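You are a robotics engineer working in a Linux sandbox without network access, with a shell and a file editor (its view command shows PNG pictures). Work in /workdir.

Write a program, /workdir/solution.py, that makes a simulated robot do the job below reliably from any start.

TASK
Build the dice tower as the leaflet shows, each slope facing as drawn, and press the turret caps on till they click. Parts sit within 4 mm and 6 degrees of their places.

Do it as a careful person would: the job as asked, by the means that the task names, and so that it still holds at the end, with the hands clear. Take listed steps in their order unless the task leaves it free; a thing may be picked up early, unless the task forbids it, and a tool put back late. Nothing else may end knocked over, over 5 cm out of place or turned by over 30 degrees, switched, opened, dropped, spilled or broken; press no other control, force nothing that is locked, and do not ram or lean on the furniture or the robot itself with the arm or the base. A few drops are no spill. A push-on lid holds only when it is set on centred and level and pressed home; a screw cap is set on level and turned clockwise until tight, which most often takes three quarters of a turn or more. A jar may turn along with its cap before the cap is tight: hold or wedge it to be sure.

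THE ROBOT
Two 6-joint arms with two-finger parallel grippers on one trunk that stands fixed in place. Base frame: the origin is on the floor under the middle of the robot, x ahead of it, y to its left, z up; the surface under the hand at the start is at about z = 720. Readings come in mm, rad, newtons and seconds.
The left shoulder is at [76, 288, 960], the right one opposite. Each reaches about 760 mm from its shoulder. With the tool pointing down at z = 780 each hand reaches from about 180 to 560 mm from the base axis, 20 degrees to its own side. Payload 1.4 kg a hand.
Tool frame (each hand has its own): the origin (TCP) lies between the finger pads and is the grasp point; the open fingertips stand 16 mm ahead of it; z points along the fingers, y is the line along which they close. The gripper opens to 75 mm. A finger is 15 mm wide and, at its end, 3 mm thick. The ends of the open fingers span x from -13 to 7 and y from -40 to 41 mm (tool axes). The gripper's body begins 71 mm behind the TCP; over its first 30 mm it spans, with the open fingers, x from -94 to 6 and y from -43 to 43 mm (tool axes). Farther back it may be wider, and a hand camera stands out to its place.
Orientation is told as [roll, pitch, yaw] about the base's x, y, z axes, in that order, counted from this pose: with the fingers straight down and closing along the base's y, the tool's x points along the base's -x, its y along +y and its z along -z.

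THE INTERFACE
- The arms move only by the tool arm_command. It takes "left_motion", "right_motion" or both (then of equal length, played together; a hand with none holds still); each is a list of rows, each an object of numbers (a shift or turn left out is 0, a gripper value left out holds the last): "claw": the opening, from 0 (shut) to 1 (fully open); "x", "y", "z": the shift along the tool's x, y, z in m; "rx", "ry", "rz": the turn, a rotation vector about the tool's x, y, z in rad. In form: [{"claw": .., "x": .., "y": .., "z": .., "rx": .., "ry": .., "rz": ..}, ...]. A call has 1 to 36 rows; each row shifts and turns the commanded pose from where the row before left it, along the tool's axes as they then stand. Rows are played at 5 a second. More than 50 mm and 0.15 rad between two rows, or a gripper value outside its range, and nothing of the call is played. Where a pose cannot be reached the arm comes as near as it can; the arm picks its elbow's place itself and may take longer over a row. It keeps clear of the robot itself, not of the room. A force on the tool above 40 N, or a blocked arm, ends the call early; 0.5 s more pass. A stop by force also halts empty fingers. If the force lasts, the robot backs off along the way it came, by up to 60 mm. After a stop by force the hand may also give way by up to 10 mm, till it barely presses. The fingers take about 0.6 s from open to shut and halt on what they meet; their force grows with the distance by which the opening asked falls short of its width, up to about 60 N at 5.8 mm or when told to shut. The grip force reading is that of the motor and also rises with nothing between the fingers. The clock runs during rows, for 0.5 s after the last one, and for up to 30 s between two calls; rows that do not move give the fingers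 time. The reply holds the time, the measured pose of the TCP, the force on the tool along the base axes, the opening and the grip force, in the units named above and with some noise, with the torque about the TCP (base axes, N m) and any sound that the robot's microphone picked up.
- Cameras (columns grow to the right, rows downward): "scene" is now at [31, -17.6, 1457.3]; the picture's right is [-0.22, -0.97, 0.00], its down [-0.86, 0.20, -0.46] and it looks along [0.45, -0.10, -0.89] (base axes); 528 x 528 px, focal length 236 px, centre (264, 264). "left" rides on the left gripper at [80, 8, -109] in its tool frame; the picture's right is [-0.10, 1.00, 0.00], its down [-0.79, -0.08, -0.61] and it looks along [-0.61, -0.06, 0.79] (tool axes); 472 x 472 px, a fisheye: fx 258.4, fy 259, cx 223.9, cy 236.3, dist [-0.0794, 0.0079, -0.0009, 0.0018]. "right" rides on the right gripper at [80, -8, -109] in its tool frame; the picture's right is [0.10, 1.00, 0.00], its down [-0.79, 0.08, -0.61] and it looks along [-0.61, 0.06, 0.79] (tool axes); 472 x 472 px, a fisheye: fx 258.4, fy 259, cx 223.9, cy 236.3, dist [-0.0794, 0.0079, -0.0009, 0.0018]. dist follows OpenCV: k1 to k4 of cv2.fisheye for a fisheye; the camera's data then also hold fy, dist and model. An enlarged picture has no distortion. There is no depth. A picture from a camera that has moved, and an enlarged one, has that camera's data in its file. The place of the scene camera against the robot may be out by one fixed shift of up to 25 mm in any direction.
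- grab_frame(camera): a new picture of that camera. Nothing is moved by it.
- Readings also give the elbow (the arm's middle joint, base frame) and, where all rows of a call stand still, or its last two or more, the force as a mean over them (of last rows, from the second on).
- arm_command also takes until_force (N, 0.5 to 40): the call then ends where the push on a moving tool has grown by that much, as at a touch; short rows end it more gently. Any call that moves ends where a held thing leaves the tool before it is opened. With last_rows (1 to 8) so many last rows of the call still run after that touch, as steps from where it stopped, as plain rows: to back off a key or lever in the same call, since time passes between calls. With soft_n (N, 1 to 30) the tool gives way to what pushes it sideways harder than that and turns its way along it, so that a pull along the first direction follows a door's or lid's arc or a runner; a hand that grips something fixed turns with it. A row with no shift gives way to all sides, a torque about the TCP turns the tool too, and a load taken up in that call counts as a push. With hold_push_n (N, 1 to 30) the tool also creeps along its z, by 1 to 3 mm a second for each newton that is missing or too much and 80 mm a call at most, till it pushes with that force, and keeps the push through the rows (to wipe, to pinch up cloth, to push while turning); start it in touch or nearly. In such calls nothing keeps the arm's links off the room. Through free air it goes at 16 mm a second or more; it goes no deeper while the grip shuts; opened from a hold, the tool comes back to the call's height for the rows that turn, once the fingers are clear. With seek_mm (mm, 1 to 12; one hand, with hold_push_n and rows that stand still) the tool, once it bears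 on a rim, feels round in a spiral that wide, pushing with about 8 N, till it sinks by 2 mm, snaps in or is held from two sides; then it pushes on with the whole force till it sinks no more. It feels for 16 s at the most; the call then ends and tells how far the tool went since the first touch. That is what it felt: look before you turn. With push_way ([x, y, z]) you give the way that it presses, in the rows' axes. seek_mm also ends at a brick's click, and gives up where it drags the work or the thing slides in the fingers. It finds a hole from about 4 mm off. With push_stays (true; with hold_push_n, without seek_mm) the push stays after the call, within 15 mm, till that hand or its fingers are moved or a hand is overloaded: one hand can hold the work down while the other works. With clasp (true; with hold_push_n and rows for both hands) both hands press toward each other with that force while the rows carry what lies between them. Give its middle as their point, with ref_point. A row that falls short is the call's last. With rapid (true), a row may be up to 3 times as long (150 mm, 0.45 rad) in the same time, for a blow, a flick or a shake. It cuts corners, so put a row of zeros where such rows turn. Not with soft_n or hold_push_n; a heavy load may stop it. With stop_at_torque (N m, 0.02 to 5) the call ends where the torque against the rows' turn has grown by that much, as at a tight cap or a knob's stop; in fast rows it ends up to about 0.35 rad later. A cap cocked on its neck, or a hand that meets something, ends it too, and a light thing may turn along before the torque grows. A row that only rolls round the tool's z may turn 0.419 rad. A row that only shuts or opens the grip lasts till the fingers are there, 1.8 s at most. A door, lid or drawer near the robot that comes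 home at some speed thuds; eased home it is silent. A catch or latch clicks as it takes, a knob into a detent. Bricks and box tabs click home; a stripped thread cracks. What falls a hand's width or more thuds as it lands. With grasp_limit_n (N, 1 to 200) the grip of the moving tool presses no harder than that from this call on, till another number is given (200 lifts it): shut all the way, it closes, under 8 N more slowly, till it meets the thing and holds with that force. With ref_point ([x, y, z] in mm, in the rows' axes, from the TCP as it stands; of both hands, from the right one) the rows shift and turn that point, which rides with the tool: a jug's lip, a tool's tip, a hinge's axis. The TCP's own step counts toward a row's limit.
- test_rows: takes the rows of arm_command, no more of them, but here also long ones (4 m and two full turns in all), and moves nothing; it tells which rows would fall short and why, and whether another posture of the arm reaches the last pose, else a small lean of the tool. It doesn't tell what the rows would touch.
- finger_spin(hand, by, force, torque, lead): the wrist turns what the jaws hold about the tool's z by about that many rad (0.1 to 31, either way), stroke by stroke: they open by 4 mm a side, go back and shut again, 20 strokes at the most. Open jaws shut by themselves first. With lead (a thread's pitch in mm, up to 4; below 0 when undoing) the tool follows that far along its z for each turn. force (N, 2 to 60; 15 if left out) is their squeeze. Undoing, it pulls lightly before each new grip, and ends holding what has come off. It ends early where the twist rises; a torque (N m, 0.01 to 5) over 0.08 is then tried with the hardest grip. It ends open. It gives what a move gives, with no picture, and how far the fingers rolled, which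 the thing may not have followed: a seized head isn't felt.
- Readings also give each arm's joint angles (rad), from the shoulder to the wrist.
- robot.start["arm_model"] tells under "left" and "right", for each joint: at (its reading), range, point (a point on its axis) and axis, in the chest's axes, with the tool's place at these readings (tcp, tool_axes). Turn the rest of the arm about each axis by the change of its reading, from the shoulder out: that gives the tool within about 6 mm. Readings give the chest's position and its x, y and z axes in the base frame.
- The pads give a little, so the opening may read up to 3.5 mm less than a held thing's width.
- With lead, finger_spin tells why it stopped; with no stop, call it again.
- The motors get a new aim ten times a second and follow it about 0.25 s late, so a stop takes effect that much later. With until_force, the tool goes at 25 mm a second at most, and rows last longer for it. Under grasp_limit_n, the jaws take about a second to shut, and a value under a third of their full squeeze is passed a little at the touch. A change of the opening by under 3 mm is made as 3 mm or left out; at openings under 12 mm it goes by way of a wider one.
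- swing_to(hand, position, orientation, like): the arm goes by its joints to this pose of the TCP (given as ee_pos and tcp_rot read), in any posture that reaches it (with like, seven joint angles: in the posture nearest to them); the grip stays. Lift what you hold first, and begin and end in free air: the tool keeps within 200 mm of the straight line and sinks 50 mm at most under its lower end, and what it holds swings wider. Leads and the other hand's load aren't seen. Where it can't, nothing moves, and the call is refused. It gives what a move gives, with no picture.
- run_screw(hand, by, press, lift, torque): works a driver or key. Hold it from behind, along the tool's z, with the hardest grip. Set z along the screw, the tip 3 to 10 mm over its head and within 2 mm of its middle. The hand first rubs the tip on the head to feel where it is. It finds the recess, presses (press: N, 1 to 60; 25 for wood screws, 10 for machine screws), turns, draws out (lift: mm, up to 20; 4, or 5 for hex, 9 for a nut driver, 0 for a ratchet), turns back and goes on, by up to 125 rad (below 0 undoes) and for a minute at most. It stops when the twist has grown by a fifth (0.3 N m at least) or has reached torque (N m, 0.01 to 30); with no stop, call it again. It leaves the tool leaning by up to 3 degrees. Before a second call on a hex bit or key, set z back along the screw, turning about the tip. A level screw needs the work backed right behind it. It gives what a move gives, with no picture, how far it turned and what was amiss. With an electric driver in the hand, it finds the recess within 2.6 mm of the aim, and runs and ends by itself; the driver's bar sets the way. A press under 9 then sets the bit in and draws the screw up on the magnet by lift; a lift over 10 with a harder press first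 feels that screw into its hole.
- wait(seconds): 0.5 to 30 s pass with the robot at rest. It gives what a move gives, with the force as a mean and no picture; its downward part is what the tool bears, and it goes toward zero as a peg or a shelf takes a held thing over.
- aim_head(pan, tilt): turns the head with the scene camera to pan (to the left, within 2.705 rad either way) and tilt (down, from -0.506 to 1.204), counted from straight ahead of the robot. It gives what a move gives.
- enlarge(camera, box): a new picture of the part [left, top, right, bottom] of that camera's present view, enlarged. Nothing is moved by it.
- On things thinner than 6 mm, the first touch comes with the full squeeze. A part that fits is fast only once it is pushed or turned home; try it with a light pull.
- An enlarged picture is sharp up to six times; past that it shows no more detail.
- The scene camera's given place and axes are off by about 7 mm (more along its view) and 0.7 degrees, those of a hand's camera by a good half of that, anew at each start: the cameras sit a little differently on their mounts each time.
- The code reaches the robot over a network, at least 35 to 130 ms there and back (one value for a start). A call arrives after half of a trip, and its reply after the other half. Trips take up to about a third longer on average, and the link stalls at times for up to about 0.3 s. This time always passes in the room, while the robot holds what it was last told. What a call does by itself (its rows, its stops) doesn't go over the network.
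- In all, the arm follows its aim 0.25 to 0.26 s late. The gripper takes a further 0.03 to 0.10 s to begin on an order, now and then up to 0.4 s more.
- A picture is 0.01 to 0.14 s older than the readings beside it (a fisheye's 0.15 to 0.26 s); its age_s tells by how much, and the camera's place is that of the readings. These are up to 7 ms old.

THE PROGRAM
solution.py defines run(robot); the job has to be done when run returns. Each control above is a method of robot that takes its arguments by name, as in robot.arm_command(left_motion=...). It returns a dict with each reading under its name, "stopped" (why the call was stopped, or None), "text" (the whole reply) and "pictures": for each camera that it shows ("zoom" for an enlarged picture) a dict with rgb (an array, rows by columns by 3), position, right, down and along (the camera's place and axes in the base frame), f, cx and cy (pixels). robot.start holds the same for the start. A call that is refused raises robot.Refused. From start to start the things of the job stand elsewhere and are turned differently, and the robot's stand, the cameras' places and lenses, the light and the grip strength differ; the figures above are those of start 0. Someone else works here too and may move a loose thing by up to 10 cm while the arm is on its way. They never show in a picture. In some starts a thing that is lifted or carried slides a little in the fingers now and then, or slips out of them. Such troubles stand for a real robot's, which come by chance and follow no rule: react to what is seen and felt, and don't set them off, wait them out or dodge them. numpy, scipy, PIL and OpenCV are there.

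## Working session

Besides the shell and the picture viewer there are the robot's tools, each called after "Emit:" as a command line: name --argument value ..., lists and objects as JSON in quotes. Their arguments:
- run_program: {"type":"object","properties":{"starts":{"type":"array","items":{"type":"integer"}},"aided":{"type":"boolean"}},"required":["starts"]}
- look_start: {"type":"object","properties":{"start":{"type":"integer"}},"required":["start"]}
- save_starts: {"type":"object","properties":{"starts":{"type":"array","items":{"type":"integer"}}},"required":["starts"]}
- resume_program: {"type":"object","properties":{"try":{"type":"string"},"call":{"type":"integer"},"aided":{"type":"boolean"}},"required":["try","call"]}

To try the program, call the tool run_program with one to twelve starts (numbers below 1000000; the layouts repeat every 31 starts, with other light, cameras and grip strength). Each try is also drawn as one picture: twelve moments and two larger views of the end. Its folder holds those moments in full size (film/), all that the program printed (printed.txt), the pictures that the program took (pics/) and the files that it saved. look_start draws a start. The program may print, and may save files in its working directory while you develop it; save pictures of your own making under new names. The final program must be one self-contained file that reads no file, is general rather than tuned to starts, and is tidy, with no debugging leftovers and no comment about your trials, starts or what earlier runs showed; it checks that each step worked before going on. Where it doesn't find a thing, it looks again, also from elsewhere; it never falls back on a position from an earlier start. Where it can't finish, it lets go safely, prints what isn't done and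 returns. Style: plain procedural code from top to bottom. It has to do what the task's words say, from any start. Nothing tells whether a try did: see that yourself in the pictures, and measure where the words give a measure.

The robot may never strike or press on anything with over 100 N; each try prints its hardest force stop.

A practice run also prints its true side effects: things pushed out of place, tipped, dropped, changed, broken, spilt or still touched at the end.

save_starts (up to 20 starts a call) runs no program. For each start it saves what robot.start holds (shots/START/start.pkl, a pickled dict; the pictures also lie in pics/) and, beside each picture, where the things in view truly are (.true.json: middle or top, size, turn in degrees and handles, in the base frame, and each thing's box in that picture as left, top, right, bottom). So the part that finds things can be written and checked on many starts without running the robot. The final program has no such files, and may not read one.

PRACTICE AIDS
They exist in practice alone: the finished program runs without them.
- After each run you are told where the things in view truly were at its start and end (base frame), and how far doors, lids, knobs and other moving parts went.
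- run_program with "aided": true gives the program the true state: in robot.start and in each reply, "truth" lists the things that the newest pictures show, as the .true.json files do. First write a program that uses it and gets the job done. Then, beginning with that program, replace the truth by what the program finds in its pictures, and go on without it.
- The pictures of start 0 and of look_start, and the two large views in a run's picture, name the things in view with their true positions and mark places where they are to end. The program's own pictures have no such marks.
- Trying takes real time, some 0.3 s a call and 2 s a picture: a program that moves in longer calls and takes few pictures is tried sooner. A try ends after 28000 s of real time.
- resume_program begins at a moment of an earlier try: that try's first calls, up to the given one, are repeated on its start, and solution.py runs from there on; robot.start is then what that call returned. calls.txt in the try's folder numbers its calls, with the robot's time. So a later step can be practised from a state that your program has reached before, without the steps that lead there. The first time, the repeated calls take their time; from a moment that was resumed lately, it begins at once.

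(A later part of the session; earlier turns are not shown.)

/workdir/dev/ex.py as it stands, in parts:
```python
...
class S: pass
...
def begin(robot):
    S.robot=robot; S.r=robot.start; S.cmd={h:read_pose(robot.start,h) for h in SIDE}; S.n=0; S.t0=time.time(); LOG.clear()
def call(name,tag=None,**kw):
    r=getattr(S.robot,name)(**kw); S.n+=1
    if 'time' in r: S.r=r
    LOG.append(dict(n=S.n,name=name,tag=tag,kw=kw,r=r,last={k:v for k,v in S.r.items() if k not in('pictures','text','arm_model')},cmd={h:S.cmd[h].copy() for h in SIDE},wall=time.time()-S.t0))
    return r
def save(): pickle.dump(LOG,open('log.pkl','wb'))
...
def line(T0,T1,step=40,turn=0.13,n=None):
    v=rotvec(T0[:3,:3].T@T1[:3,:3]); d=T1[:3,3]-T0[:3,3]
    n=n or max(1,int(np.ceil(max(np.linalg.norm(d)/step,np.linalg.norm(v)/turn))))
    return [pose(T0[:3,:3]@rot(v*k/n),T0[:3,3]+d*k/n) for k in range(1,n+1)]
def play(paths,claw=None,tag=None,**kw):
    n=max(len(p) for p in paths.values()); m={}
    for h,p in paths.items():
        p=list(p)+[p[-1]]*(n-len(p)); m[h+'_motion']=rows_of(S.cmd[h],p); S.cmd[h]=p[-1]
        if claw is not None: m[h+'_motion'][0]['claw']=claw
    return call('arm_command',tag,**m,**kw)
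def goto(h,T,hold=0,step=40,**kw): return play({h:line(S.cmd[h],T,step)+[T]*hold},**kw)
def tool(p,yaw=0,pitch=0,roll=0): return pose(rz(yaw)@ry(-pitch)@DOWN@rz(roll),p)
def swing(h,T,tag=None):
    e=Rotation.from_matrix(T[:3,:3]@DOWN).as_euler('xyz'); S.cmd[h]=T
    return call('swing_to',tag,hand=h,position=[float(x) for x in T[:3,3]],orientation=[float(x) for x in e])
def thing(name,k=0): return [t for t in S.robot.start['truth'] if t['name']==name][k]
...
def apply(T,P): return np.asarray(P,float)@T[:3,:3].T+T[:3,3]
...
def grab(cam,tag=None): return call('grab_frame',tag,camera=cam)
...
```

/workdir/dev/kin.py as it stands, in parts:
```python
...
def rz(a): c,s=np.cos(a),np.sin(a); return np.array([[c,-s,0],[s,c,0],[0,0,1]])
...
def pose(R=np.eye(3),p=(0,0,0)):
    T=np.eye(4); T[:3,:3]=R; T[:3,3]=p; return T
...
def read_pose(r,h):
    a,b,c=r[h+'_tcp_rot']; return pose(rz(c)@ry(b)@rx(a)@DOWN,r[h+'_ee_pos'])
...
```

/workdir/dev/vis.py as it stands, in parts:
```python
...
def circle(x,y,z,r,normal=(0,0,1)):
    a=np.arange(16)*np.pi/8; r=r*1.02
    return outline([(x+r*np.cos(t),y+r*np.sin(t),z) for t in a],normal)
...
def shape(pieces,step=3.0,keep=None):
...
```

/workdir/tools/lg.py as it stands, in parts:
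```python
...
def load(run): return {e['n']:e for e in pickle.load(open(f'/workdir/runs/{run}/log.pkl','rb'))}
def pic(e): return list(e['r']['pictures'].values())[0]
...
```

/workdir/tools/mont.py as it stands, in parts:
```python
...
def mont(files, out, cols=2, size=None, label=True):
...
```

```bash
cd /workdir; for f in /tmp/m1.py /tmp/m4.py /tmp/m5.py /tmp/m6.py tools/lg.py tools/mont.py tools/meas.py; do echo "=== $f"; cat $f; done
```

```text
=== /tmp/m1.py
import sys; sys.path.insert(0,'/workdir/tools')
from meas import *
def base(H=18,s=46,h=8,dv=23,dr=3.3,tip=2,tl=4,back=62,mid=62,wall=54,wh=24,floor=6,w=62,slot0=172,slot1=179,felt=168,top=145,ww=62,end=186,du=0):
    p=[box((-back,mid),(-w,w),(0,H)),box((mid,end),(-wall,wall),(0,floor))]
    for a in(-1,1):
        p+=[box((mid,slot0),(a*wall,a*ww),(0,wh)),box((slot1,end),(a*wall,a*ww),(0,wh)),turned(du,a*dv,[(dr,H),(dr,top-tl),(tip,top)])]
        p+=[square(a*s,b*s,H,h) for b in(-1,1)]
    p.append(square((mid+felt)/2,0,floor,(felt-mid)/2,wall))
    return shape(p)
import inspect
par={k:float(v.default) for k,v in inspect.signature(base).parameters.items()}
if __name__=='__main__':
    L=load('007_start11'); B=link(pose(rz(np.radians(-16)),[550,-40,720])@pose(p=[-62,0,0]))
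    V=[view(pic(L[n]),[link(cam_pose(pic(L[n])),15,3)]) for n in (17,18,21,22,25,26,29,30)]
    sh=base()
    for v in V: search(v,(sh,[B])); print(fit([v],[(sh,[B])]),fit.rms)
    free=[k for k in par if k not in('top','w','du')]
    par=fit_shape(base,par,V,[B],free,reaches=(6,5,4,4,3,3,2,2))
    sh=base(**par)
    mont([cv2.resize(draw(V[k],[(sh,[B])]),(760,760),interpolation=cv2.INTER_AREA) for k in (1,3,5,7)],'v/a.png',2)
=== /tmp/m4.py
import sys,time; sys.path.insert(0,'/workdir/tools')
from meas import *
from kin import *
L=load('009_start11')
ZS=[16,4,-8,-22,-38]
def finger(p,gap):
    out=[]
    for s in (-1,1):
        ring=[[(x,s*(gap/2+y),z) for x in (p[4*k],p[4*k+1]) for y in (p[4*k+2],p[4*k+3])] for k,z in enumerate(ZS)]
        for k in range(len(ZS)-1):
            S=solid(ring[k]+ring[k+1],False)
            N={0:np.array([1.,0,0]),1:unit(np.array([-1.,0,0.8]))},{0:np.array([0,-s,0.]),1:unit(np.array([0,s,0.25]))}
            for j in range(4):
                pass
                S.lines.append((np.array(ring[k][j],float),np.array(ring[k+1][j],float),N[0][j//2],N[1][j%2]))
            if k==0:
                for a,b,n in ((0,1,N[0][0]),(0,2,N[1][0])): S.lines.append((np.array(ring[0][a],float),np.array(ring[0][b],float),n,np.array([0,0,1.])))
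            out.append(S)
    rows=[]
    for S in out:
        for a,b,na,nb in S.lines: rows+=[np.r_[a+(b-a)*(k+.5)/6,unit(b-a),na,nb] for k in range(6)]
    E=np.array(rows); return SimpleNamespace(P=E[:,:3],along=E[:,3:6],A=E[:,6:9],B=E[:,9:],round=np.zeros(len(E),bool),solids=out)
p=np.array([4.8,-5.9,0.1,2.8, 6,-13.5,-0.2,4.3, 6.3,-25,0.4,6.3, 6.2,-37.6,1.3,11.5, 6.2,-53,2.3,18.5],float)
V=[];mount={}
for n in (5,6,9,10,13,14,17,18,23,26,29):
    e=L[n]; h=e['kw']['camera']; c=pic(e); hh='left' if n>20 else h
    T=inv(read_pose(e['last'],hh))@cam_pose(c)
    if n>20: ch=[link(np.eye(4),8,2),link(T)]
    else: ch=mount.setdefault(h,[link(np.eye(4),3,0.3),link(T)])
    v=view(c,ch); v.gap=e['last'][hh+'_finger_gap']; V.append(v)
B=link(np.eye(4)); extra=[]
for st in range(20):
    d=pickle.load(open(f'shots/{st}/start.pkl','rb'))
    for h in SIDE:
        c=d['pictures'][h]; v=view(c,[link(np.eye(4),3,0.25),link(inv(read_pose(d,h))@cam_pose(c))]); v.gap=75; V.append(v); extra.append(v.chain[0])
for k in [0,1]+list(range(8,51)):
    b=(finger(p,V[k].gap),[B]); search([V[k]],[b],V[k].chain[0]); fit([V[k]],[b],reaches=(3,3,2,2)); del V[k].far
links=[mount['left'][0],mount['right'][0]]+[v.chain[0] for v in V[8:]]
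for reach in (5,5,4,4,3,3,2,2,2,2):
    n=len(p); H=np.zeros((n+6*len(links),n+6*len(links))); g0=np.zeros(n+6*len(links)); q=[]
    for v in V:
        sh=finger(p,v.gap); b=(sh,[B]); i=seen_edges(v,b,[b]); u,nn,X,g=trace(v,b,i); d,s=nearest_edge(v,u,nn,reach)
        C=chain_pose(v.chain); gw=g@C[:3,:3].T; J=np.zeros((len(i),n+6*len(links)))
        for j in range(n): J[:,j]=(gw*(finger(p+0.01*np.eye(n)[j],v.gap).P-sh.P)[i]).sum(1)*100
        k=[l is v.chain[0] for l in links].index(True); F=links[k].T; gl=gw@F[:3,:3]; J[:,n+6*k:n+6*k+6]=-np.c_[gl,np.cross(apply(inv(F),sh.P[i]),gl)]
        w=np.clip((s-0.015)/0.08,0,1)/(1+(d/(0.4*reach))**2)**2; H+=J.T@(J*w[:,None]); g0+=J.T@(w*d); q.append(((abs(d)<.9)&(s>.03)).mean())
    pr=np.r_[np.ones(n)/4,np.concatenate([1/l.doubt**2 for l in links])]; used=np.r_[np.zeros(n),np.concatenate([np.r_[l.T[:3,3],rotvec(l.T[:3,:3])] for l in links])]
    pr[2]=100; used[2]=p[2]
    x=np.linalg.solve(H+np.diag(pr),g0-pr*used); p+=x[:n]
    for k,l in enumerate(links): nudge(l,x[n+6*k:n+6*k+6])
print(p.reshape(-1,4).round(1),np.round(q,2)); 
E=np.array([np.r_[l.T[:3,3],np.degrees(rotvec(l.T[:3,:3]))] for l in links]); print(E[:5].round(1)); print(E[5::2].mean(0),E[5::2].std(0),E[6::2].mean(0),E[6::2].std(0))
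mont([cv2.resize(draw(V[k],[(finger(p,V[k].gap),[B])],crop=40),None,fx=0.8,fy=0.8,interpolation=cv2.INTER_AREA) for k in (0,3,8,10)],'v/a.png',2)
print(E[5:,:3].round(1).reshape(-1,6)[:20])
for k in (1,3,5):
    v=V[k]; l=link(np.eye(4),4,0.25); v.chain=[l,v.chain[1]]; b=(finger(p,v.gap),[B]); print(search([v],[b],l),fit([v],[b],reaches=(3,3,2,2)),l.T[:3,3])
mont([cv2.resize(draw(V[k],[(finger(p,V[k].gap),[B])],crop=40),None,fx=0.8,fy=0.8,interpolation=cv2.INTER_AREA) for k in (0,3,8,10)],'v/a.png',2)
=== /tmp/m5.py
import sys,time,inspect; sys.path.insert(0,'/workdir/tools')
from meas import *
from kin import *
import json
def prism(xz,y): return solid([(x,b,z) for x,z in xz for b in y])
def chute(l=33,w=29,wi=18,h=44,hr=3.8,hv=23.5,x0=-33,z0=43,x1=6,z1=18,t=4):
    p=[box((-l,l),(a*wi,a*w),(0,h)) for a in(-1,1)]+[circle(0,a*hv,h,hr) for a in(-1,1)]
    p.append(prism([(x0,z0),(x1,z1),(x1,z1-t),(x0,z0-t)],(-wi,wi)))
    return shape(p,2)
def crown(w=58,t=14,o=28,s=45,hh=5.5,ml=16,mi=45,mo=58,top=26):
    p=[box((-w,w),(-w,w),(0,t)),square(0,0,t,o)]+[square(a*s,b*s,t,hh) for a in(-1,1) for b in(-1,1)]
    for a in(-1,1): p+=[box((-ml,ml),(a*mi,a*mo),(t,top)),box((a*mi,a*mo),(-ml,ml),(t,top))]
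    return shape(p,2)
def cap(r=11,h=14,top=31,tip=1.3,hr=4):
    return shape([turned(0,0,[(r,0),(r,h),(tip,top)],32),circle(0,0,0,hr,(0,0,-1))],1.5)
def defaults(f): return {k:float(v.default) for k,v in inspect.signature(f).parameters.items()}
def from_dir(run,n):
    c=json.load(open(f'runs/{run}/pics/{n:03d}_zoom.json')); c['rgb']=cv2.imread(f'runs/{run}/pics/{n:03d}_zoom.png')[:,:,::-1]; return c
L7,L9=load('007_start11'),load('009_start11')
def go(make,par,items,free,tag):
    B=link(np.eye(4)); V=[]; sh=make(**par)
    for c,W in items:
        C=cam_pose(c); M=pose(C[:3,:3],W[:3,3]); a=link(inv(W)@M,9,2); v=view(c,[a,link(inv(M)@C)])
        search([v],[(sh,[B])],a,count=9000); fit([v],[(sh,[B])],reaches=(5,4,3,3,2,2)); v.chain=[link(chain_pose(v.chain),1,1)]; V.append(v)
    par=fit_shape(make,par,V,[B],free,reaches=(12,10,8,8,6,6,4,4,3,2,2)); sh=make(**par)
    ims=[draw(v,[(sh,[B])],crop=20,scale=2) for v in V]
    return [cv2.resize(i,None,fx=390/max(i.shape),fy=390/max(i.shape),interpolation=cv2.INTER_AREA) for i in ims]
P=lambda x,y,z,a: pose(rz(np.radians(a)),[x,y,z])
if __name__=='__main__':
    W=P(368,343,728,-115); ims=go(chute,defaults(chute),[(pic(L7[4]),W),(pic(L9[23]),W),(from_dir('004_start11',19),W),(from_dir('003_start0',8),P(289,-110,720,1))],['w','wi','hr','hv','x0','z0','x1','z1','t','h'],'')
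    W=P(348,59,720,57); ims+=go(chute,{**defaults(chute),'x1':33,'z1':4.5},[(pic(L7[15]),W),(pic(L7[22]),W),(from_dir('004_start11',21),W),(from_dir('003_start0',9),P(275,116,728,-111))],['w','wi','hr','hv','x0','z0','x1','z1','t','h'],'')
    W=P(491,176,728,79); ims+=go(crown,defaults(crown),[(pic(L7[12]),W),(pic(L7[11]),W),(from_dir('004_start11',15),W),(pic(L7[17]),W)],['t','o','s','hh','ml','mi','mo','top'],'')
    mont(ims,'v/a.png',4)
=== /tmp/m6.py
import sys; sys.path.insert(0,'/tmp')
from m5 import *
def post(w=9,g=2.7,core=4.5,sh=148,ch=3,cw=1.5,pr=4,pt=2.5,pl=4,top=171,foot=14):
    p=[box((-core,core),(-core,core),(foot,sh)),turned(0,0,[(pr,sh),(pr,top-pl),(pt,top)]),box((-w,w),(-w,w),(0,foot))]
    for a in(-1,1):
        for b in(-1,1):
            p.append(solid([(a*x,b*y,z) for z,i in((foot,g),(sh-ch,g),(sh,g+cw)) for x in(i,w) for y in(i,w)]))
    return shape(p,2)
def panel(w=40,t=2,h=133,c=4,cz=4,cb=4,cbz=6):
    return shape([prism([(a*x,z) for a in(-1,1) for x,z in((w-cb,0),(w,cbz),(w,h-cz),(w-c,h))],(-t,t))],2)
def fence(w=56.5,t=3,h=34,c=4,cz=4,cb=4,cbz=4): return panel(w,t,h,c,cz,cb,cbz)
if __name__=='__main__':
    W=P(352,-283,728,-11); ims=go(post,defaults(post),[(pic(L7[34]),W),(pic(L7[35]),W),(from_dir('004_start11',22),P(363,-229,728,-11)),(pic(L7[42]),P(363,-229,728,-11))],['g','core','sh','ch','cw','pr','pt','pl','foot'],'')
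    W=P(540,-264,728,-11); G=P(508,-426,728,-11); ims+=go(panel,defaults(panel),[(pic(L7[43]),W),(pic(L7[46]),G),(from_dir('004_start11',18),G),(from_dir('004_start11',17),W)],['t','h','c','cz','cb','cbz'],'')
    W=P(419,-281,728,-101); ims+=go(fence,defaults(fence),[(pic(L7[38]),W),(pic(L7[42]),W)],['t','h','c','cz','cb','cbz'],'')
    def lying(x,y,z,a): return pose(rz(np.radians(a))@ry(np.pi/2),[x,y,z])@pose(p=[0,0,-15.5])
    for a in (0,):
        ims+=go(cap,defaults(cap),[(from_dir('004_start11',15),lying(479,321,739,136+90)),(from_dir('003_start0',8),lying(375,-83,731,178+90))],['h','top','tip','hr'],'')
    mont(ims,'v/a.png',4)
=== tools/lg.py
import sys,pickle,cv2,numpy as np
sys.path.insert(0,'/workdir/dev'); sys.path.insert(0,'/workdir/tools')
from mont import mont
def load(run): return {e['n']:e for e in pickle.load(open(f'/workdir/runs/{run}/log.pkl','rb'))}
def pic(e): return list(e['r']['pictures'].values())[0]
if __name__=='__main__':
    L=load(sys.argv[1]); ims=[]
    for n in sys.argv[4:]:
        im=pic(L[int(n)])['rgb'][:,:,::-1].copy(); cv2.putText(im,n,(3,15),0,0.5,(0,255,255),1); ims.append(im)
    mont(ims,'/workdir/v/a.png',int(sys.argv[2]),int(sys.argv[3]) or None)
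=== tools/mont.py
import sys, cv2, numpy as np
def mont(files, out, cols=2, size=None, label=True):
    ims=[]
    for f in files:
        im=cv2.imread(f) if isinstance(f,str) else f
        if size: im=cv2.resize(im,(size,int(size*im.shape[0]/im.shape[1])),interpolation=cv2.INTER_CUBIC if size>im.shape[1] else cv2.INTER_AREA)
        if label and isinstance(f,str):
            im=im.copy(); cv2.putText(im,'/'.join(f.split('/')[-3:]).replace('pics/',''),(3,12),0,0.4,(0,255,255),1)
        ims.append(im)
    h=max(i.shape[0] for i in ims); w=max(i.shape[1] for i in ims)
    rows=(len(ims)+cols-1)//cols
    M=np.zeros((rows*h,cols*w,3),np.uint8)
    for k,i in enumerate(ims):
        M[k//cols*h:k//cols*h+i.shape[0],k%cols*w:k%cols*w+i.shape[1]]=i
    cv2.imwrite(out,M)
if __name__=='__main__':
    mont(sys.argv[4:],sys.argv[1],int(sys.argv[2]),int(sys.argv[3]) or None)
=== tools/meas.py
import sys; sys.path.insert(0,'/workdir/tools')
from lg import *
from vis import *
import vis
from scipy.optimize import least_squares
np.set_printoptions(linewidth=200,suppress=True,precision=3)
def pnp(c,C,pts,uv):
    """camera pose from clicked points"""
    f=lambda x: np.r_[(project(c,apply(inv(C@pose(rot(x[3:]),x[:3])),pts))-np.array(uv)).ravel(),x[:3]*0.01,x[3:]]
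    x=least_squares(f,np.zeros(6)).x; return C@pose(rot(x[3:]),x[:3])
def fit_shape(make,par,views,chain,free=None,reaches=(4,3,2,2,2),screens=(),sig=3.0):
    """joint fit of shape numbers and of each view's first link"""
    names=free or list(par); par=dict(par); p0=dict(par)
    for reach in reaches:
        sh=make(**par); n=len(names); H=np.zeros((n+6*len(views),)*2); b=np.zeros(len(H))
        dP=[]
        for nm in names:
            s2=make(**{**par,nm:par[nm]+0.01})
            from scipy.spatial import cKDTree
            j=cKDTree(np.c_[s2.P,s2.A+s2.B]).query(np.c_[sh.P,sh.A+sh.B])[1]; d=(s2.P[j]-sh.P)*100; d[np.abs(d).max(1)>3]=0; dP.append(d)
        dP=np.stack(dP,-1); rs=[]
        for k,v in enumerate(views):
            body=(sh,chain); i=seen_edges(v,body,[body]+list(screens)); u,nn,X,g=trace(v,body,i); d,s=nearest_edge(v,u,nn,reach)
            D=inv(chain_pose(v.chain))@chain_pose(chain)
            J=np.zeros((len(i),len(H))); J[:,:n]=np.einsum('ni,nij->nj',g@D[:3,:3],dP[i]); J[:,n+6*k:n+6*k+6]=-np.c_[g,np.cross(X,g)]
            w=np.clip((s-0.015)/0.08,0,1)/(1+(d/(0.4*reach))**2)**2; H+=J.T@(J*w[:,None]); b+=J.T@(w*d); rs.append((np.sqrt((w*d*d).sum()/w.sum()),((abs(d)<.9)&(s>.03)).mean()))
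        H[np.arange(len(H)),np.arange(len(H))]+=np.r_[np.ones(n)/sig**2,np.tile([1e-2]*3+[100]*3,len(views))]
        x=np.linalg.solve(H,b)
        for k,nm in enumerate(names): par[nm]+=x[k]
        for k,v in enumerate(views): nudge(v.chain[-1],x[n+6*k:n+6*k+6])
    sd=np.sqrt(np.diag(np.linalg.inv(H)))[:n]
    print(' '.join(f'{nm}={par[nm]:.2f}({s:.2f})' for nm,s in zip(names,sd))); print(np.round(rs,2).tolist())
    return par
```

View /workdir/start0/pics/000_scene.png

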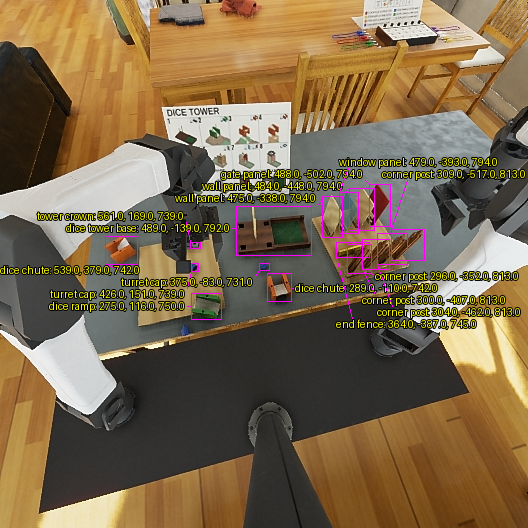

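```bash
cd /workdir; cp /tmp/m?.py tools/; python3 - <<'E'
import sys; sys.path.insert(0,'tools')
from lg import *
L=load('007_start11')
for n,e in L.items():
    if e['r'].get('pictures'): print(n,e['name'],e['kw'].get('camera'),e['tag'],pic(e)['rgb'].shape[0],end=' | ')
E
python3 tools/lg.py 007_start11 3 500 17 21 25 34 42 46; ls runs/004_start11/pics runs/003_start0/pics | tr '\n' ' '; cat shots/11/pics/*scene*.true.json | head -c 3000
```

```text
3 grab_frame left chute 472 | 4 enlarge left chute 472 | 5 enlarge left chute 472 | 7 grab_frame left cap 472 | 8 enlarge left cap 472 | 9 enlarge left cap 472 | 11 grab_frame left crown 472 | 12 enlarge left crown 472 | 14 grab_frame left ramp 472 | 15 enlarge left ramp 472 | 17 grab_frame left base 472 | 18 enlarge left base 472 | 19 enlarge left base 472 | 21 grab_frame left base 472 | 22 enlarge left base 472 | 23 enlarge left base 472 | 25 grab_frame left base 472 | 26 enlarge left base 472 | 29 grab_frame right base 472 | 30 enlarge right base 472 | 31 enlarge right base 472 | 33 grab_frame right post 472 | 34 enlarge right post 472 | 35 enlarge right post 472 | 37 grab_frame right panel 472 | 38 enlarge right panel 472 | 39 enlarge right panel 472 | 41 grab_frame right panel 472 | 42 enlarge right panel 472 | 43 enlarge right panel 472 | 45 grab_frame right gate 472 | 46 enlarge right gate 472 | 50 grab_frame right grip 472 | 51 grab_frame scene grip 528 | 53 grab_frame right grip 472 | 54 enlarge scene grip 528 | 56 grab_frame right grip 472 | 57 grab_frame left grip 472 | runs/003_start0/pics: 000_left.json 000_left.png 000_right.json 000_right.png 000_scene.json 000_scene.png 001_zoom.json 001_zoom.png 002_zoom.json 002_zoom.png 003_zoom.json 003_zoom.png 004_zoom.json 004_zoom.png 005_zoom.json 005_zoom.png 006_zoom.json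 006_zoom.png 007_zoom.json 007_zoom.png 008_zoom.json 008_zoom.png 009_zoom.json 009_zoom.png 010_zoom.json 010_zoom.png 011_zoom.json 011_zoom.png 012_zoom.json 012_zoom.png  runs/004_start11/pics: 000_left.json 000_left.png 000_right.json 000_right.png 000_scene.json 000_scene.png 001_zoom.json 001_zoom.png 002_zoom.json 002_zoom.png 003_zoom.json 003_zoom.png 004_zoom.json 004_zoom.png 005_zoom.json 005_zoom.png 006_zoom.json 006_zoom.png 007_zoom.json 007_zoom.png 008_zoom.json 008_zoom.png 009_zoom.json 009_zoom.png 010_zoom.json 010_zoom.png 011_zoom.json 011_zoom.png 012_zoom.json 012_zoom.png 013_zoom.json 013_zoom.png 014_zoom.json 014_zoom.png 015_zoom.json 015_zoom.png 016_zoom.json 016_zoom.png 017_zoom.json 017_zoom.png 018_zoom.json 018_zoom.png 019_zoom.json 019_zoom.png 020_zoom.json 020_zoom.png 021_zoom.json 021_zoom.png 022_zoom.json 022_zoom.png 023_zoom.json 023_zoom.png {"time_s": 0.0, "things": [{"name": "dice tower base", "centre": [550.0, -40.0, 792.0], "size": [248.0, 124.0, 145.0], "yaw": -16.0, "tilt": 0, "foot_top_z": [720.0, 865.0], "box": [251, 220, 306, 292]}, {"name": "dice ramp", "centre": [348.0, 59.0, 742.0], "size": [66.0, 58.0, 44.0], "yaw": 57.0, "tilt": 0, "foot_top_z": [720.0, 764.0], "box": [232, 292, 262, 325]}, {"name": "dice chute", "centre": [340.0, 443.0, 747.0], "size": [66.0, 58.0, 44.0], "yaw": 70.0, "tilt": 10, "foot_top_z": [720.0, 773.0], "box": [95, 295, 133, 324]}, {"name": "dice chute", "centre": [368.0, 343.0, 750.0], "size": [66.0, 58.0, 44.0], "yaw": -115.0, "tilt": 0, "foot_top_z": [728.0, 772.0], "box": [133, 285, 168, 316]}, {"name": "corner post", "centre": [363.0, -229.0, 813.0], "size": [18.0, 18.0, 171.0], "yaw": -101.0, "tilt": 0, "foot_top_z": [728.0, 899.0], "box": [342, 277, 364, 308]}, {"name": "corner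 post", "centre": [352.0, -283.0, 813.0], "size": [18.0, 18.0, 171.0], "yaw": -101.0, "tilt": 0, "foot_top_z": [728.0, 899.0], "box": [361, 281, 387, 312]}, {"name": "corner post", "centre": [342.0, -337.0, 813.0], "size": [18.0, 18.0, 171.0], "yaw": -101.0, "tilt": 0, "foot_top_z": [728.0, 899.0], "box": [381, 285, 411, 315]}, {"name": "corner post", "centre": [331.0, -391.0, 813.0], "size": [18.0, 18.0, 171.0], "yaw": -101.0, "tilt": 0, "foot_top_z": [728.0, 899.0], "box": [400, 289, 435, 319]}, {"name": "wall panel", "centre": [540.0, -264.0, 794.0], "size": [80.0, 4.0, 133.0], "yaw": -11.0, "tilt": 0, "foot_top_z": [728.0, 861.0], "box": [345, 223, 359, 267]}, {"name": "wall panel", "centre": [518.0, -372.0, 794.0], "size": [80.0, 4.0, 133.0], "yaw": -11.0, "tilt": 0, "foot_top_z": [728.0, 861.0], "box": [380, 229, 399, 273]}, {"name": "gate panel", "centre": [508.0, -426.0, 794.0], "size": [80.0, 4.0, 133.0], "yaw": -11.0, "tilt": 0, "foot_top_z": [728.0, 861.0], "box": [397, 232, 419, 276]}, {"name": "window panel", "centre": [529.0, -318.0, 794.0], "size": [80.0, 4.0, 133.0], "yaw": -11.0, "tilt": 0, "foot_top_z": [728.0, 861.0], "box": [363, 226, 379, 270]}, {"name": "tower crown", "centre": [491.0, 176.0, 741.0], "size": [116.0, 116.0, 26.0], "yaw": 79.0, "tilt": 0, "foot_top_z": [728.0, 754.0], "box": [190, 250, 236, 288]}, {"name": "end fence", "centre": [419.0, -281.0, 745.0], "size": [113.0, 6.0, 34.0], "yaw": -101.0, "tilt": 0, "foot_top_z": [728.0, 762.0], "box": [340, 281, 375, 292]}, {"name": "turret cap", "centre": [636.0, 506.0, 731.0], "size": [22.0, 22.0, 31.0], "yaw": 117.0, "tilt": 90, "foot_top_z": [717.0, 744.0], "box": [122, 230, 130, 239]}, {"name": "turret cap", "centre": [479.0, 321.0, 739.0], "size": [22.0, 22.0, 31.0], "yaw": 136.0, "tilt":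 90, "foot_top_z": [728.0, 750.0], "box": [163, 265, 173, 273]}]}
```

View /workdir/v/a.png

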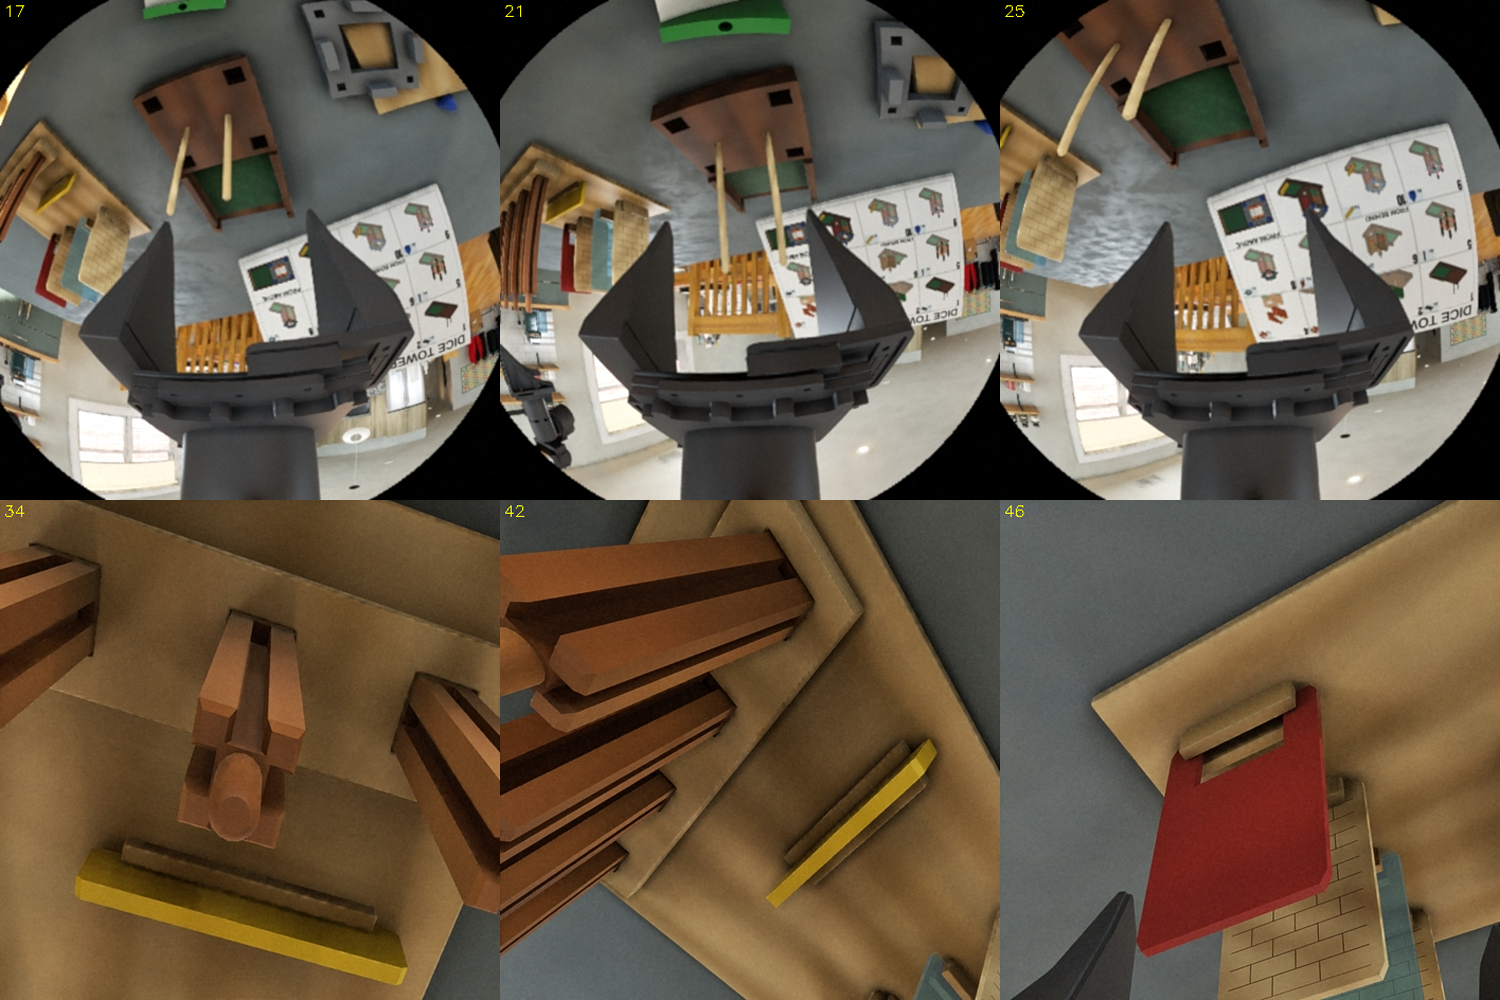

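```bash
cd /workdir; python3 tools/mont.py v/a.png 4 380 $(ls runs/004_start11/pics/0{01,02,03,04,05,06,07,08,09,10,11,12}_zoom.png)
```

```text
(no output)
```

View /workdir/v/a.png

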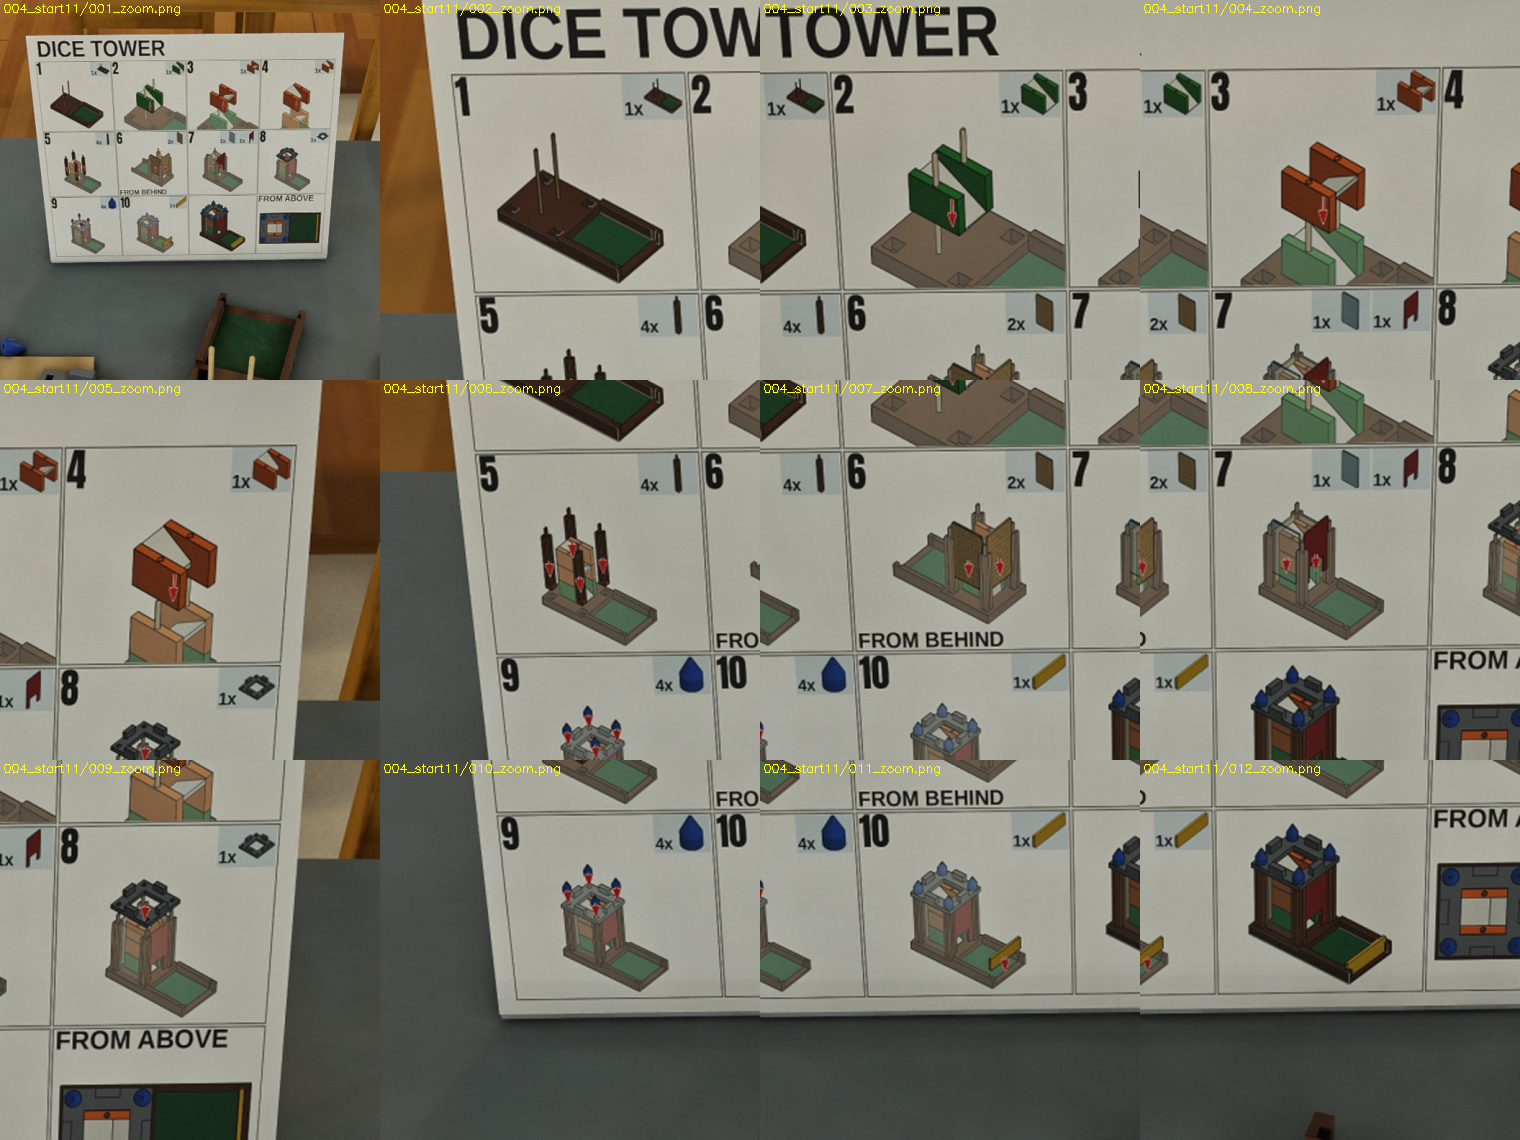

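```bash
cd /workdir; cat > tools/top.py <<'E'
import json,glob,cv2,numpy as np,sys
sys.path.insert(0,'/workdir/tools'); from mont import mont
col={'dice tower base':(30,60,120),'dice ramp':(0,160,0),'dice chute':(0,120,255),'corner post':(20,40,90),'tower crown':(90,90,90),'end fence':(0,200,220),'turret cap':(255,0,0)}
def top(things,label='',s=0.3):
    im=np.full((int(750*s),int(1300*s),3),255,np.uint8); P=lambda p:(int((650-p[1])*s),int((850-p[0])*s))
    for y in (300,-300):
        for r in (400,525): cv2.circle(im,P((60,y)),int(r*s),(220,220,220),1)
    for x in range(200,900,200): cv2.line(im,P((x,650)),P((x,-650)),(235,235,235))
    cv2.line(im,P((100,0)),P((850,0)),(235,235,235))
    for t in things:
        a=np.radians(t['yaw']); R=np.array([[np.cos(a),-np.sin(a)],[np.sin(a),np.cos(a)]]); h=np.array(t['size'][:2])/2; c=np.array(t['centre'][:2])
        k=col.get(t['name'],(150,100,150))
        cv2.polylines(im,[np.array([P(c+R@(h*[i,j])) for i,j in((1,1),(1,-1),(-1,-1),(-1,1))])],True,k,1)
        if 'base' in t['name']: cv2.circle(im,P(c+R@[-62,0]),6,k,-1)
    cv2.putText(im,label,(3,14),0,0.5,(0,0,0)); cv2.rectangle(im,(0,0),im.shape[1::-1],(0,0,0)); return im
if __name__=='__main__':
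    mont([top(json.load(open(f'shots/{k}/pics/000_scene.true.json'))['things'],str(k)) for k in range(20)],'v/a.png',4)
E
ls shots/3/pics; python3 tools/top.py; python3 tools/mont.py v/b.png 5 300 $(for k in $(seq 0 19); do echo shots/$k/pics/000_scene.png; done)
```

```text
000_left.json
000_left.png
000_left.true.json
000_right.json
000_right.png
000_right.true.json
000_scene.json
000_scene.png
000_scene.true.json
```

View /workdir/v/a.png

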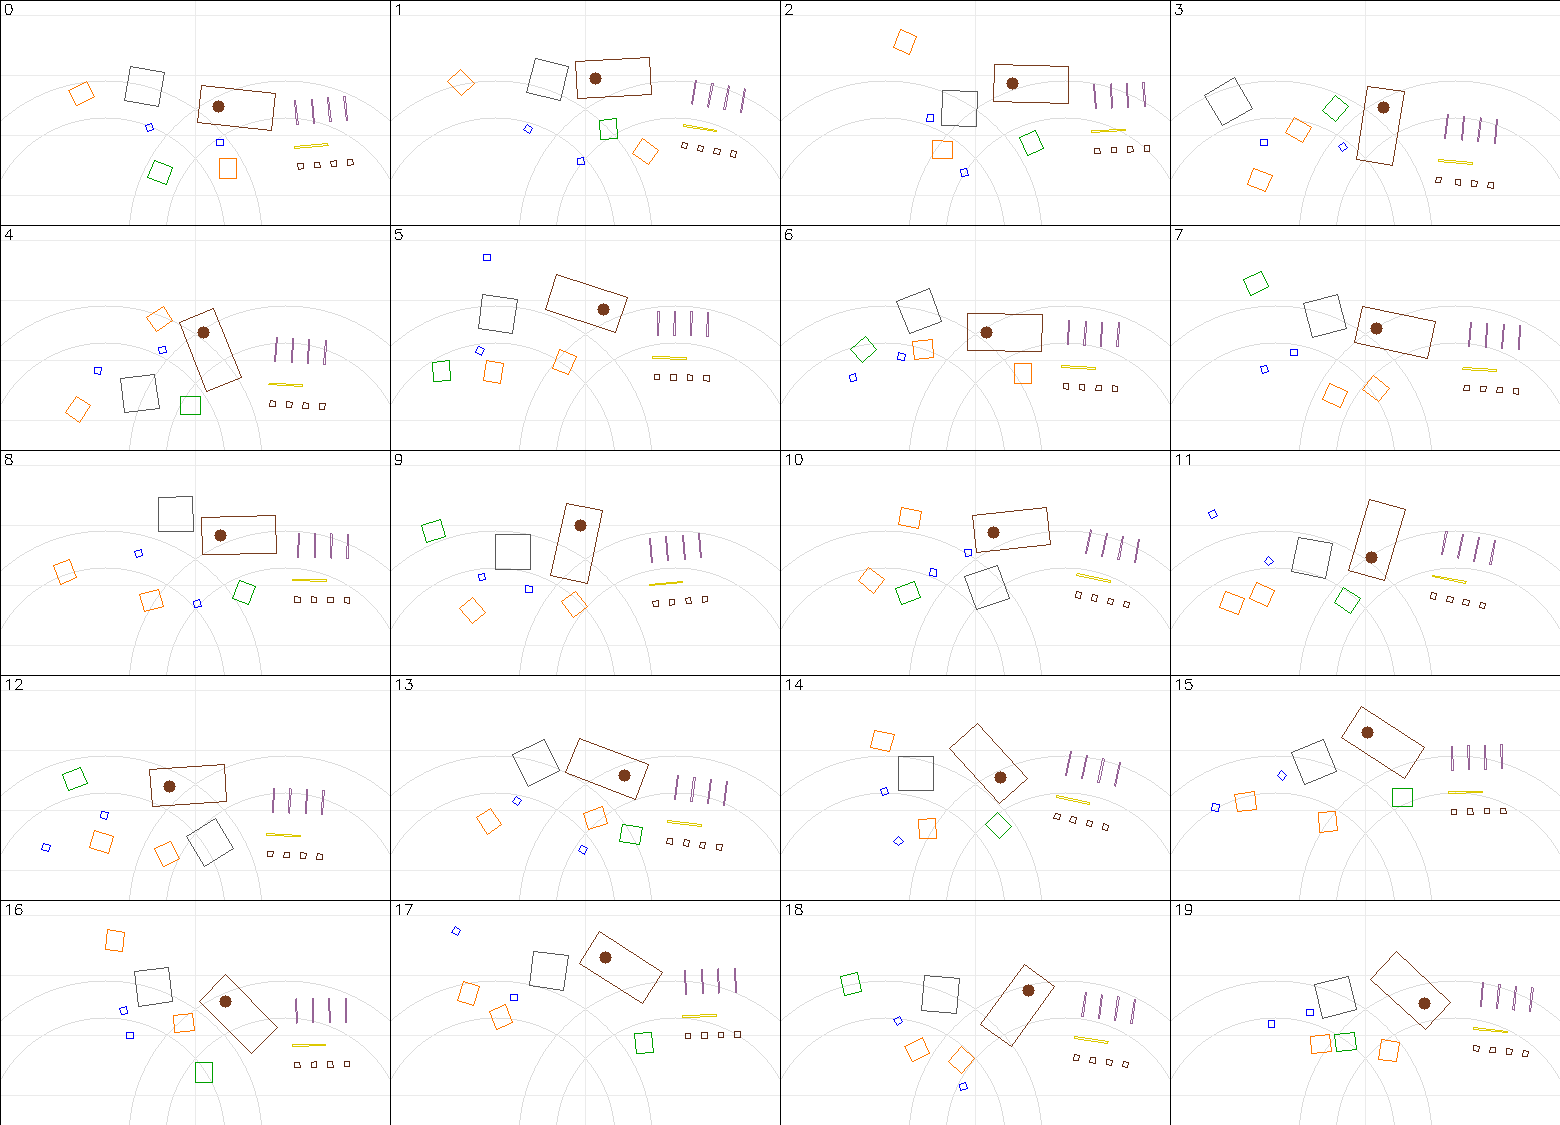

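View /workdir/v/b.png

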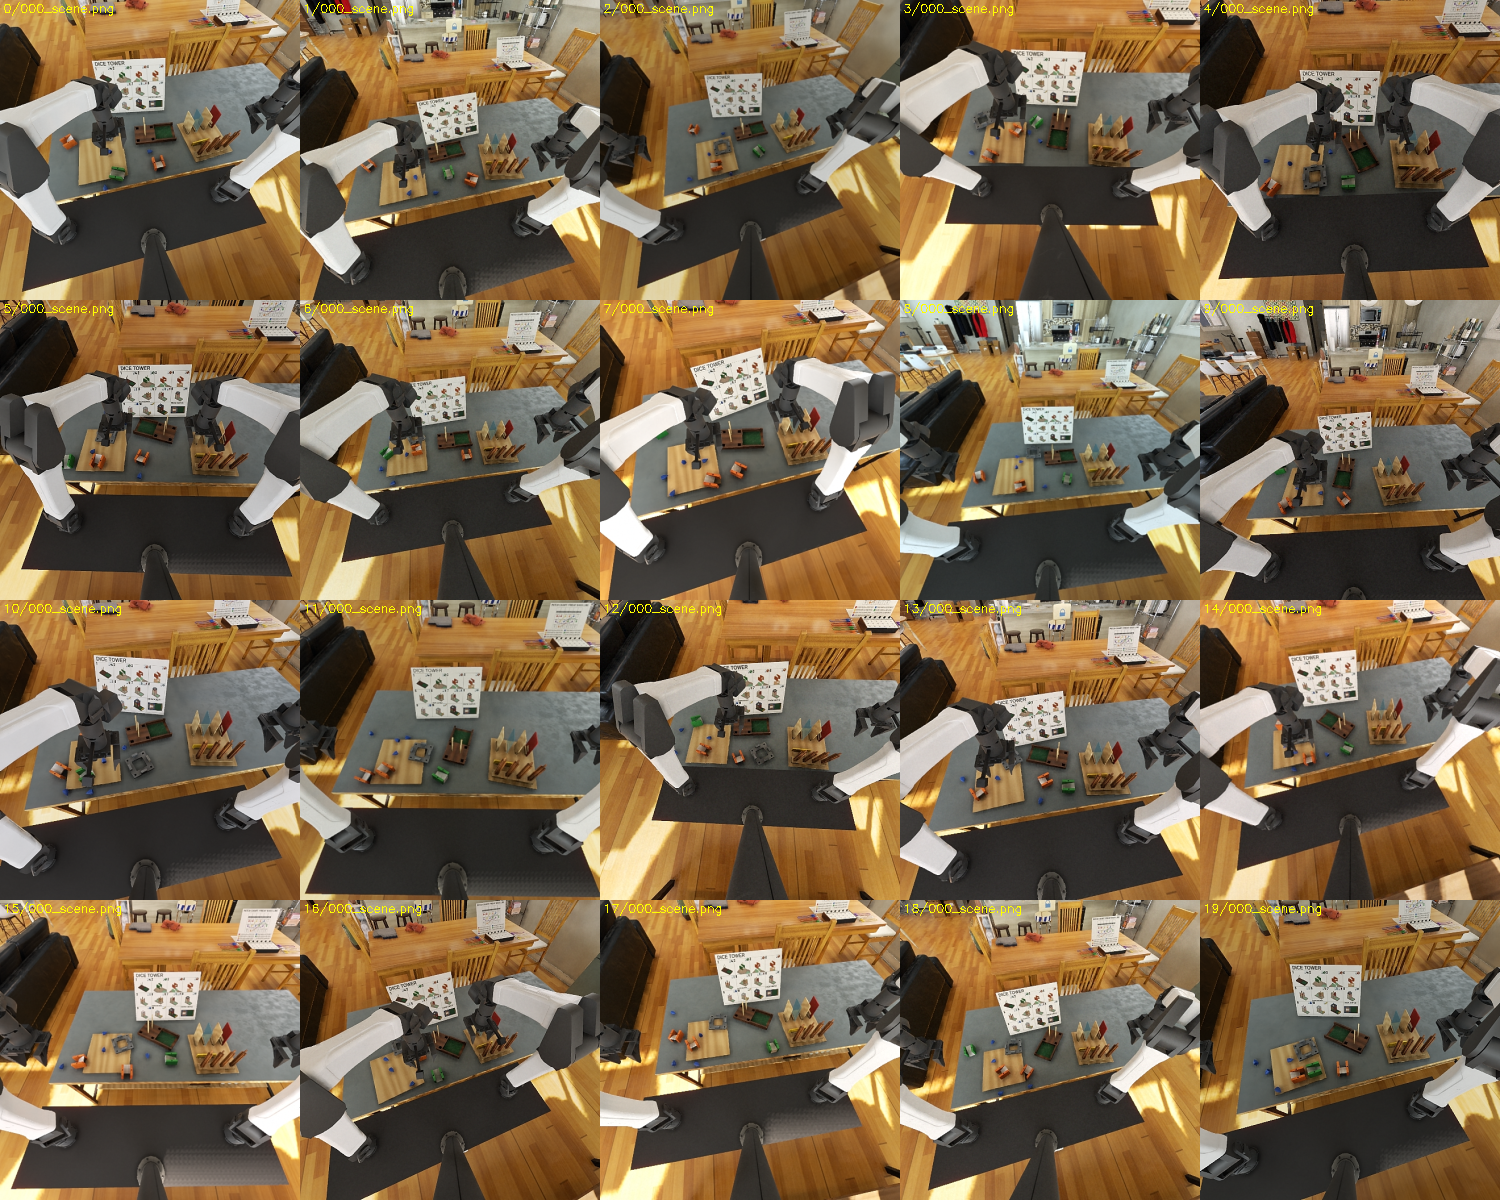

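```bash
cd /workdir; cat > solution.py <<'E'
import sys; sys.path.insert(0,'/workdir/dev')
from ex import *
np.set_printoptions(precision=1,suppress=True)
def say(t,r,h='right'): print(t,np.array(r[h+'_ee_pos']),r[h+'_contact_force'],r.get(h+'_mean force'),r[h+'_wrist_torque'],r[h+'_finger_gap'],r[h+'_gripper_force'],r['stopped'])
def run(robot):
    begin(robot); b=thing('dice tower base'); a=np.radians(b['yaw']); B=pose(rz(a),[*b['centre'][:2],720])@pose(p=[-62,0,0])
    h='right'; p=apply(B,[90,-57,25]); yaw=a
    print(b, p)
    swing(h,tool(p+[0,0,150],yaw)); say('above',call('wait',seconds=1))
    say('down',goto(h,tool(p+[0,0,15],yaw),hold=2)); say('touch',goto(h,tool(p+[0,0,-20],yaw),step=4,until_force=8))
    S.cmd[h]=read_pose(S.r,h); T=S.cmd[h]
    say('up',goto(h,pose(p=[0,0,6])@T,hold=2)); grab('right')
    say('shut',play({h:[S.cmd[h]]*5},claw=0)); grab('right')
    T=S.cmd[h]
    say('lift',goto(h,pose(p=[0,0,70])@T,step=10,hold=4)); grab('right'); grab('scene')
    T2=tool(T[:3,3]+[-20,60,0],yaw+np.radians(60))
    say('turn',goto(h,pose(p=[0,0,70])@T2,step=10,hold=4)); grab('scene')
    say('lower',goto(h,pose(p=[0,0,-5])@T2,step=6,hold=2)); grab('right')
    say('open',play({h:[S.cmd[h]]*4},claw=0.5))
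    say('away',goto(h,pose(p=[0,0,180])@T2,step=30,hold=2))
    save()
E
```

```text
(no output)
```

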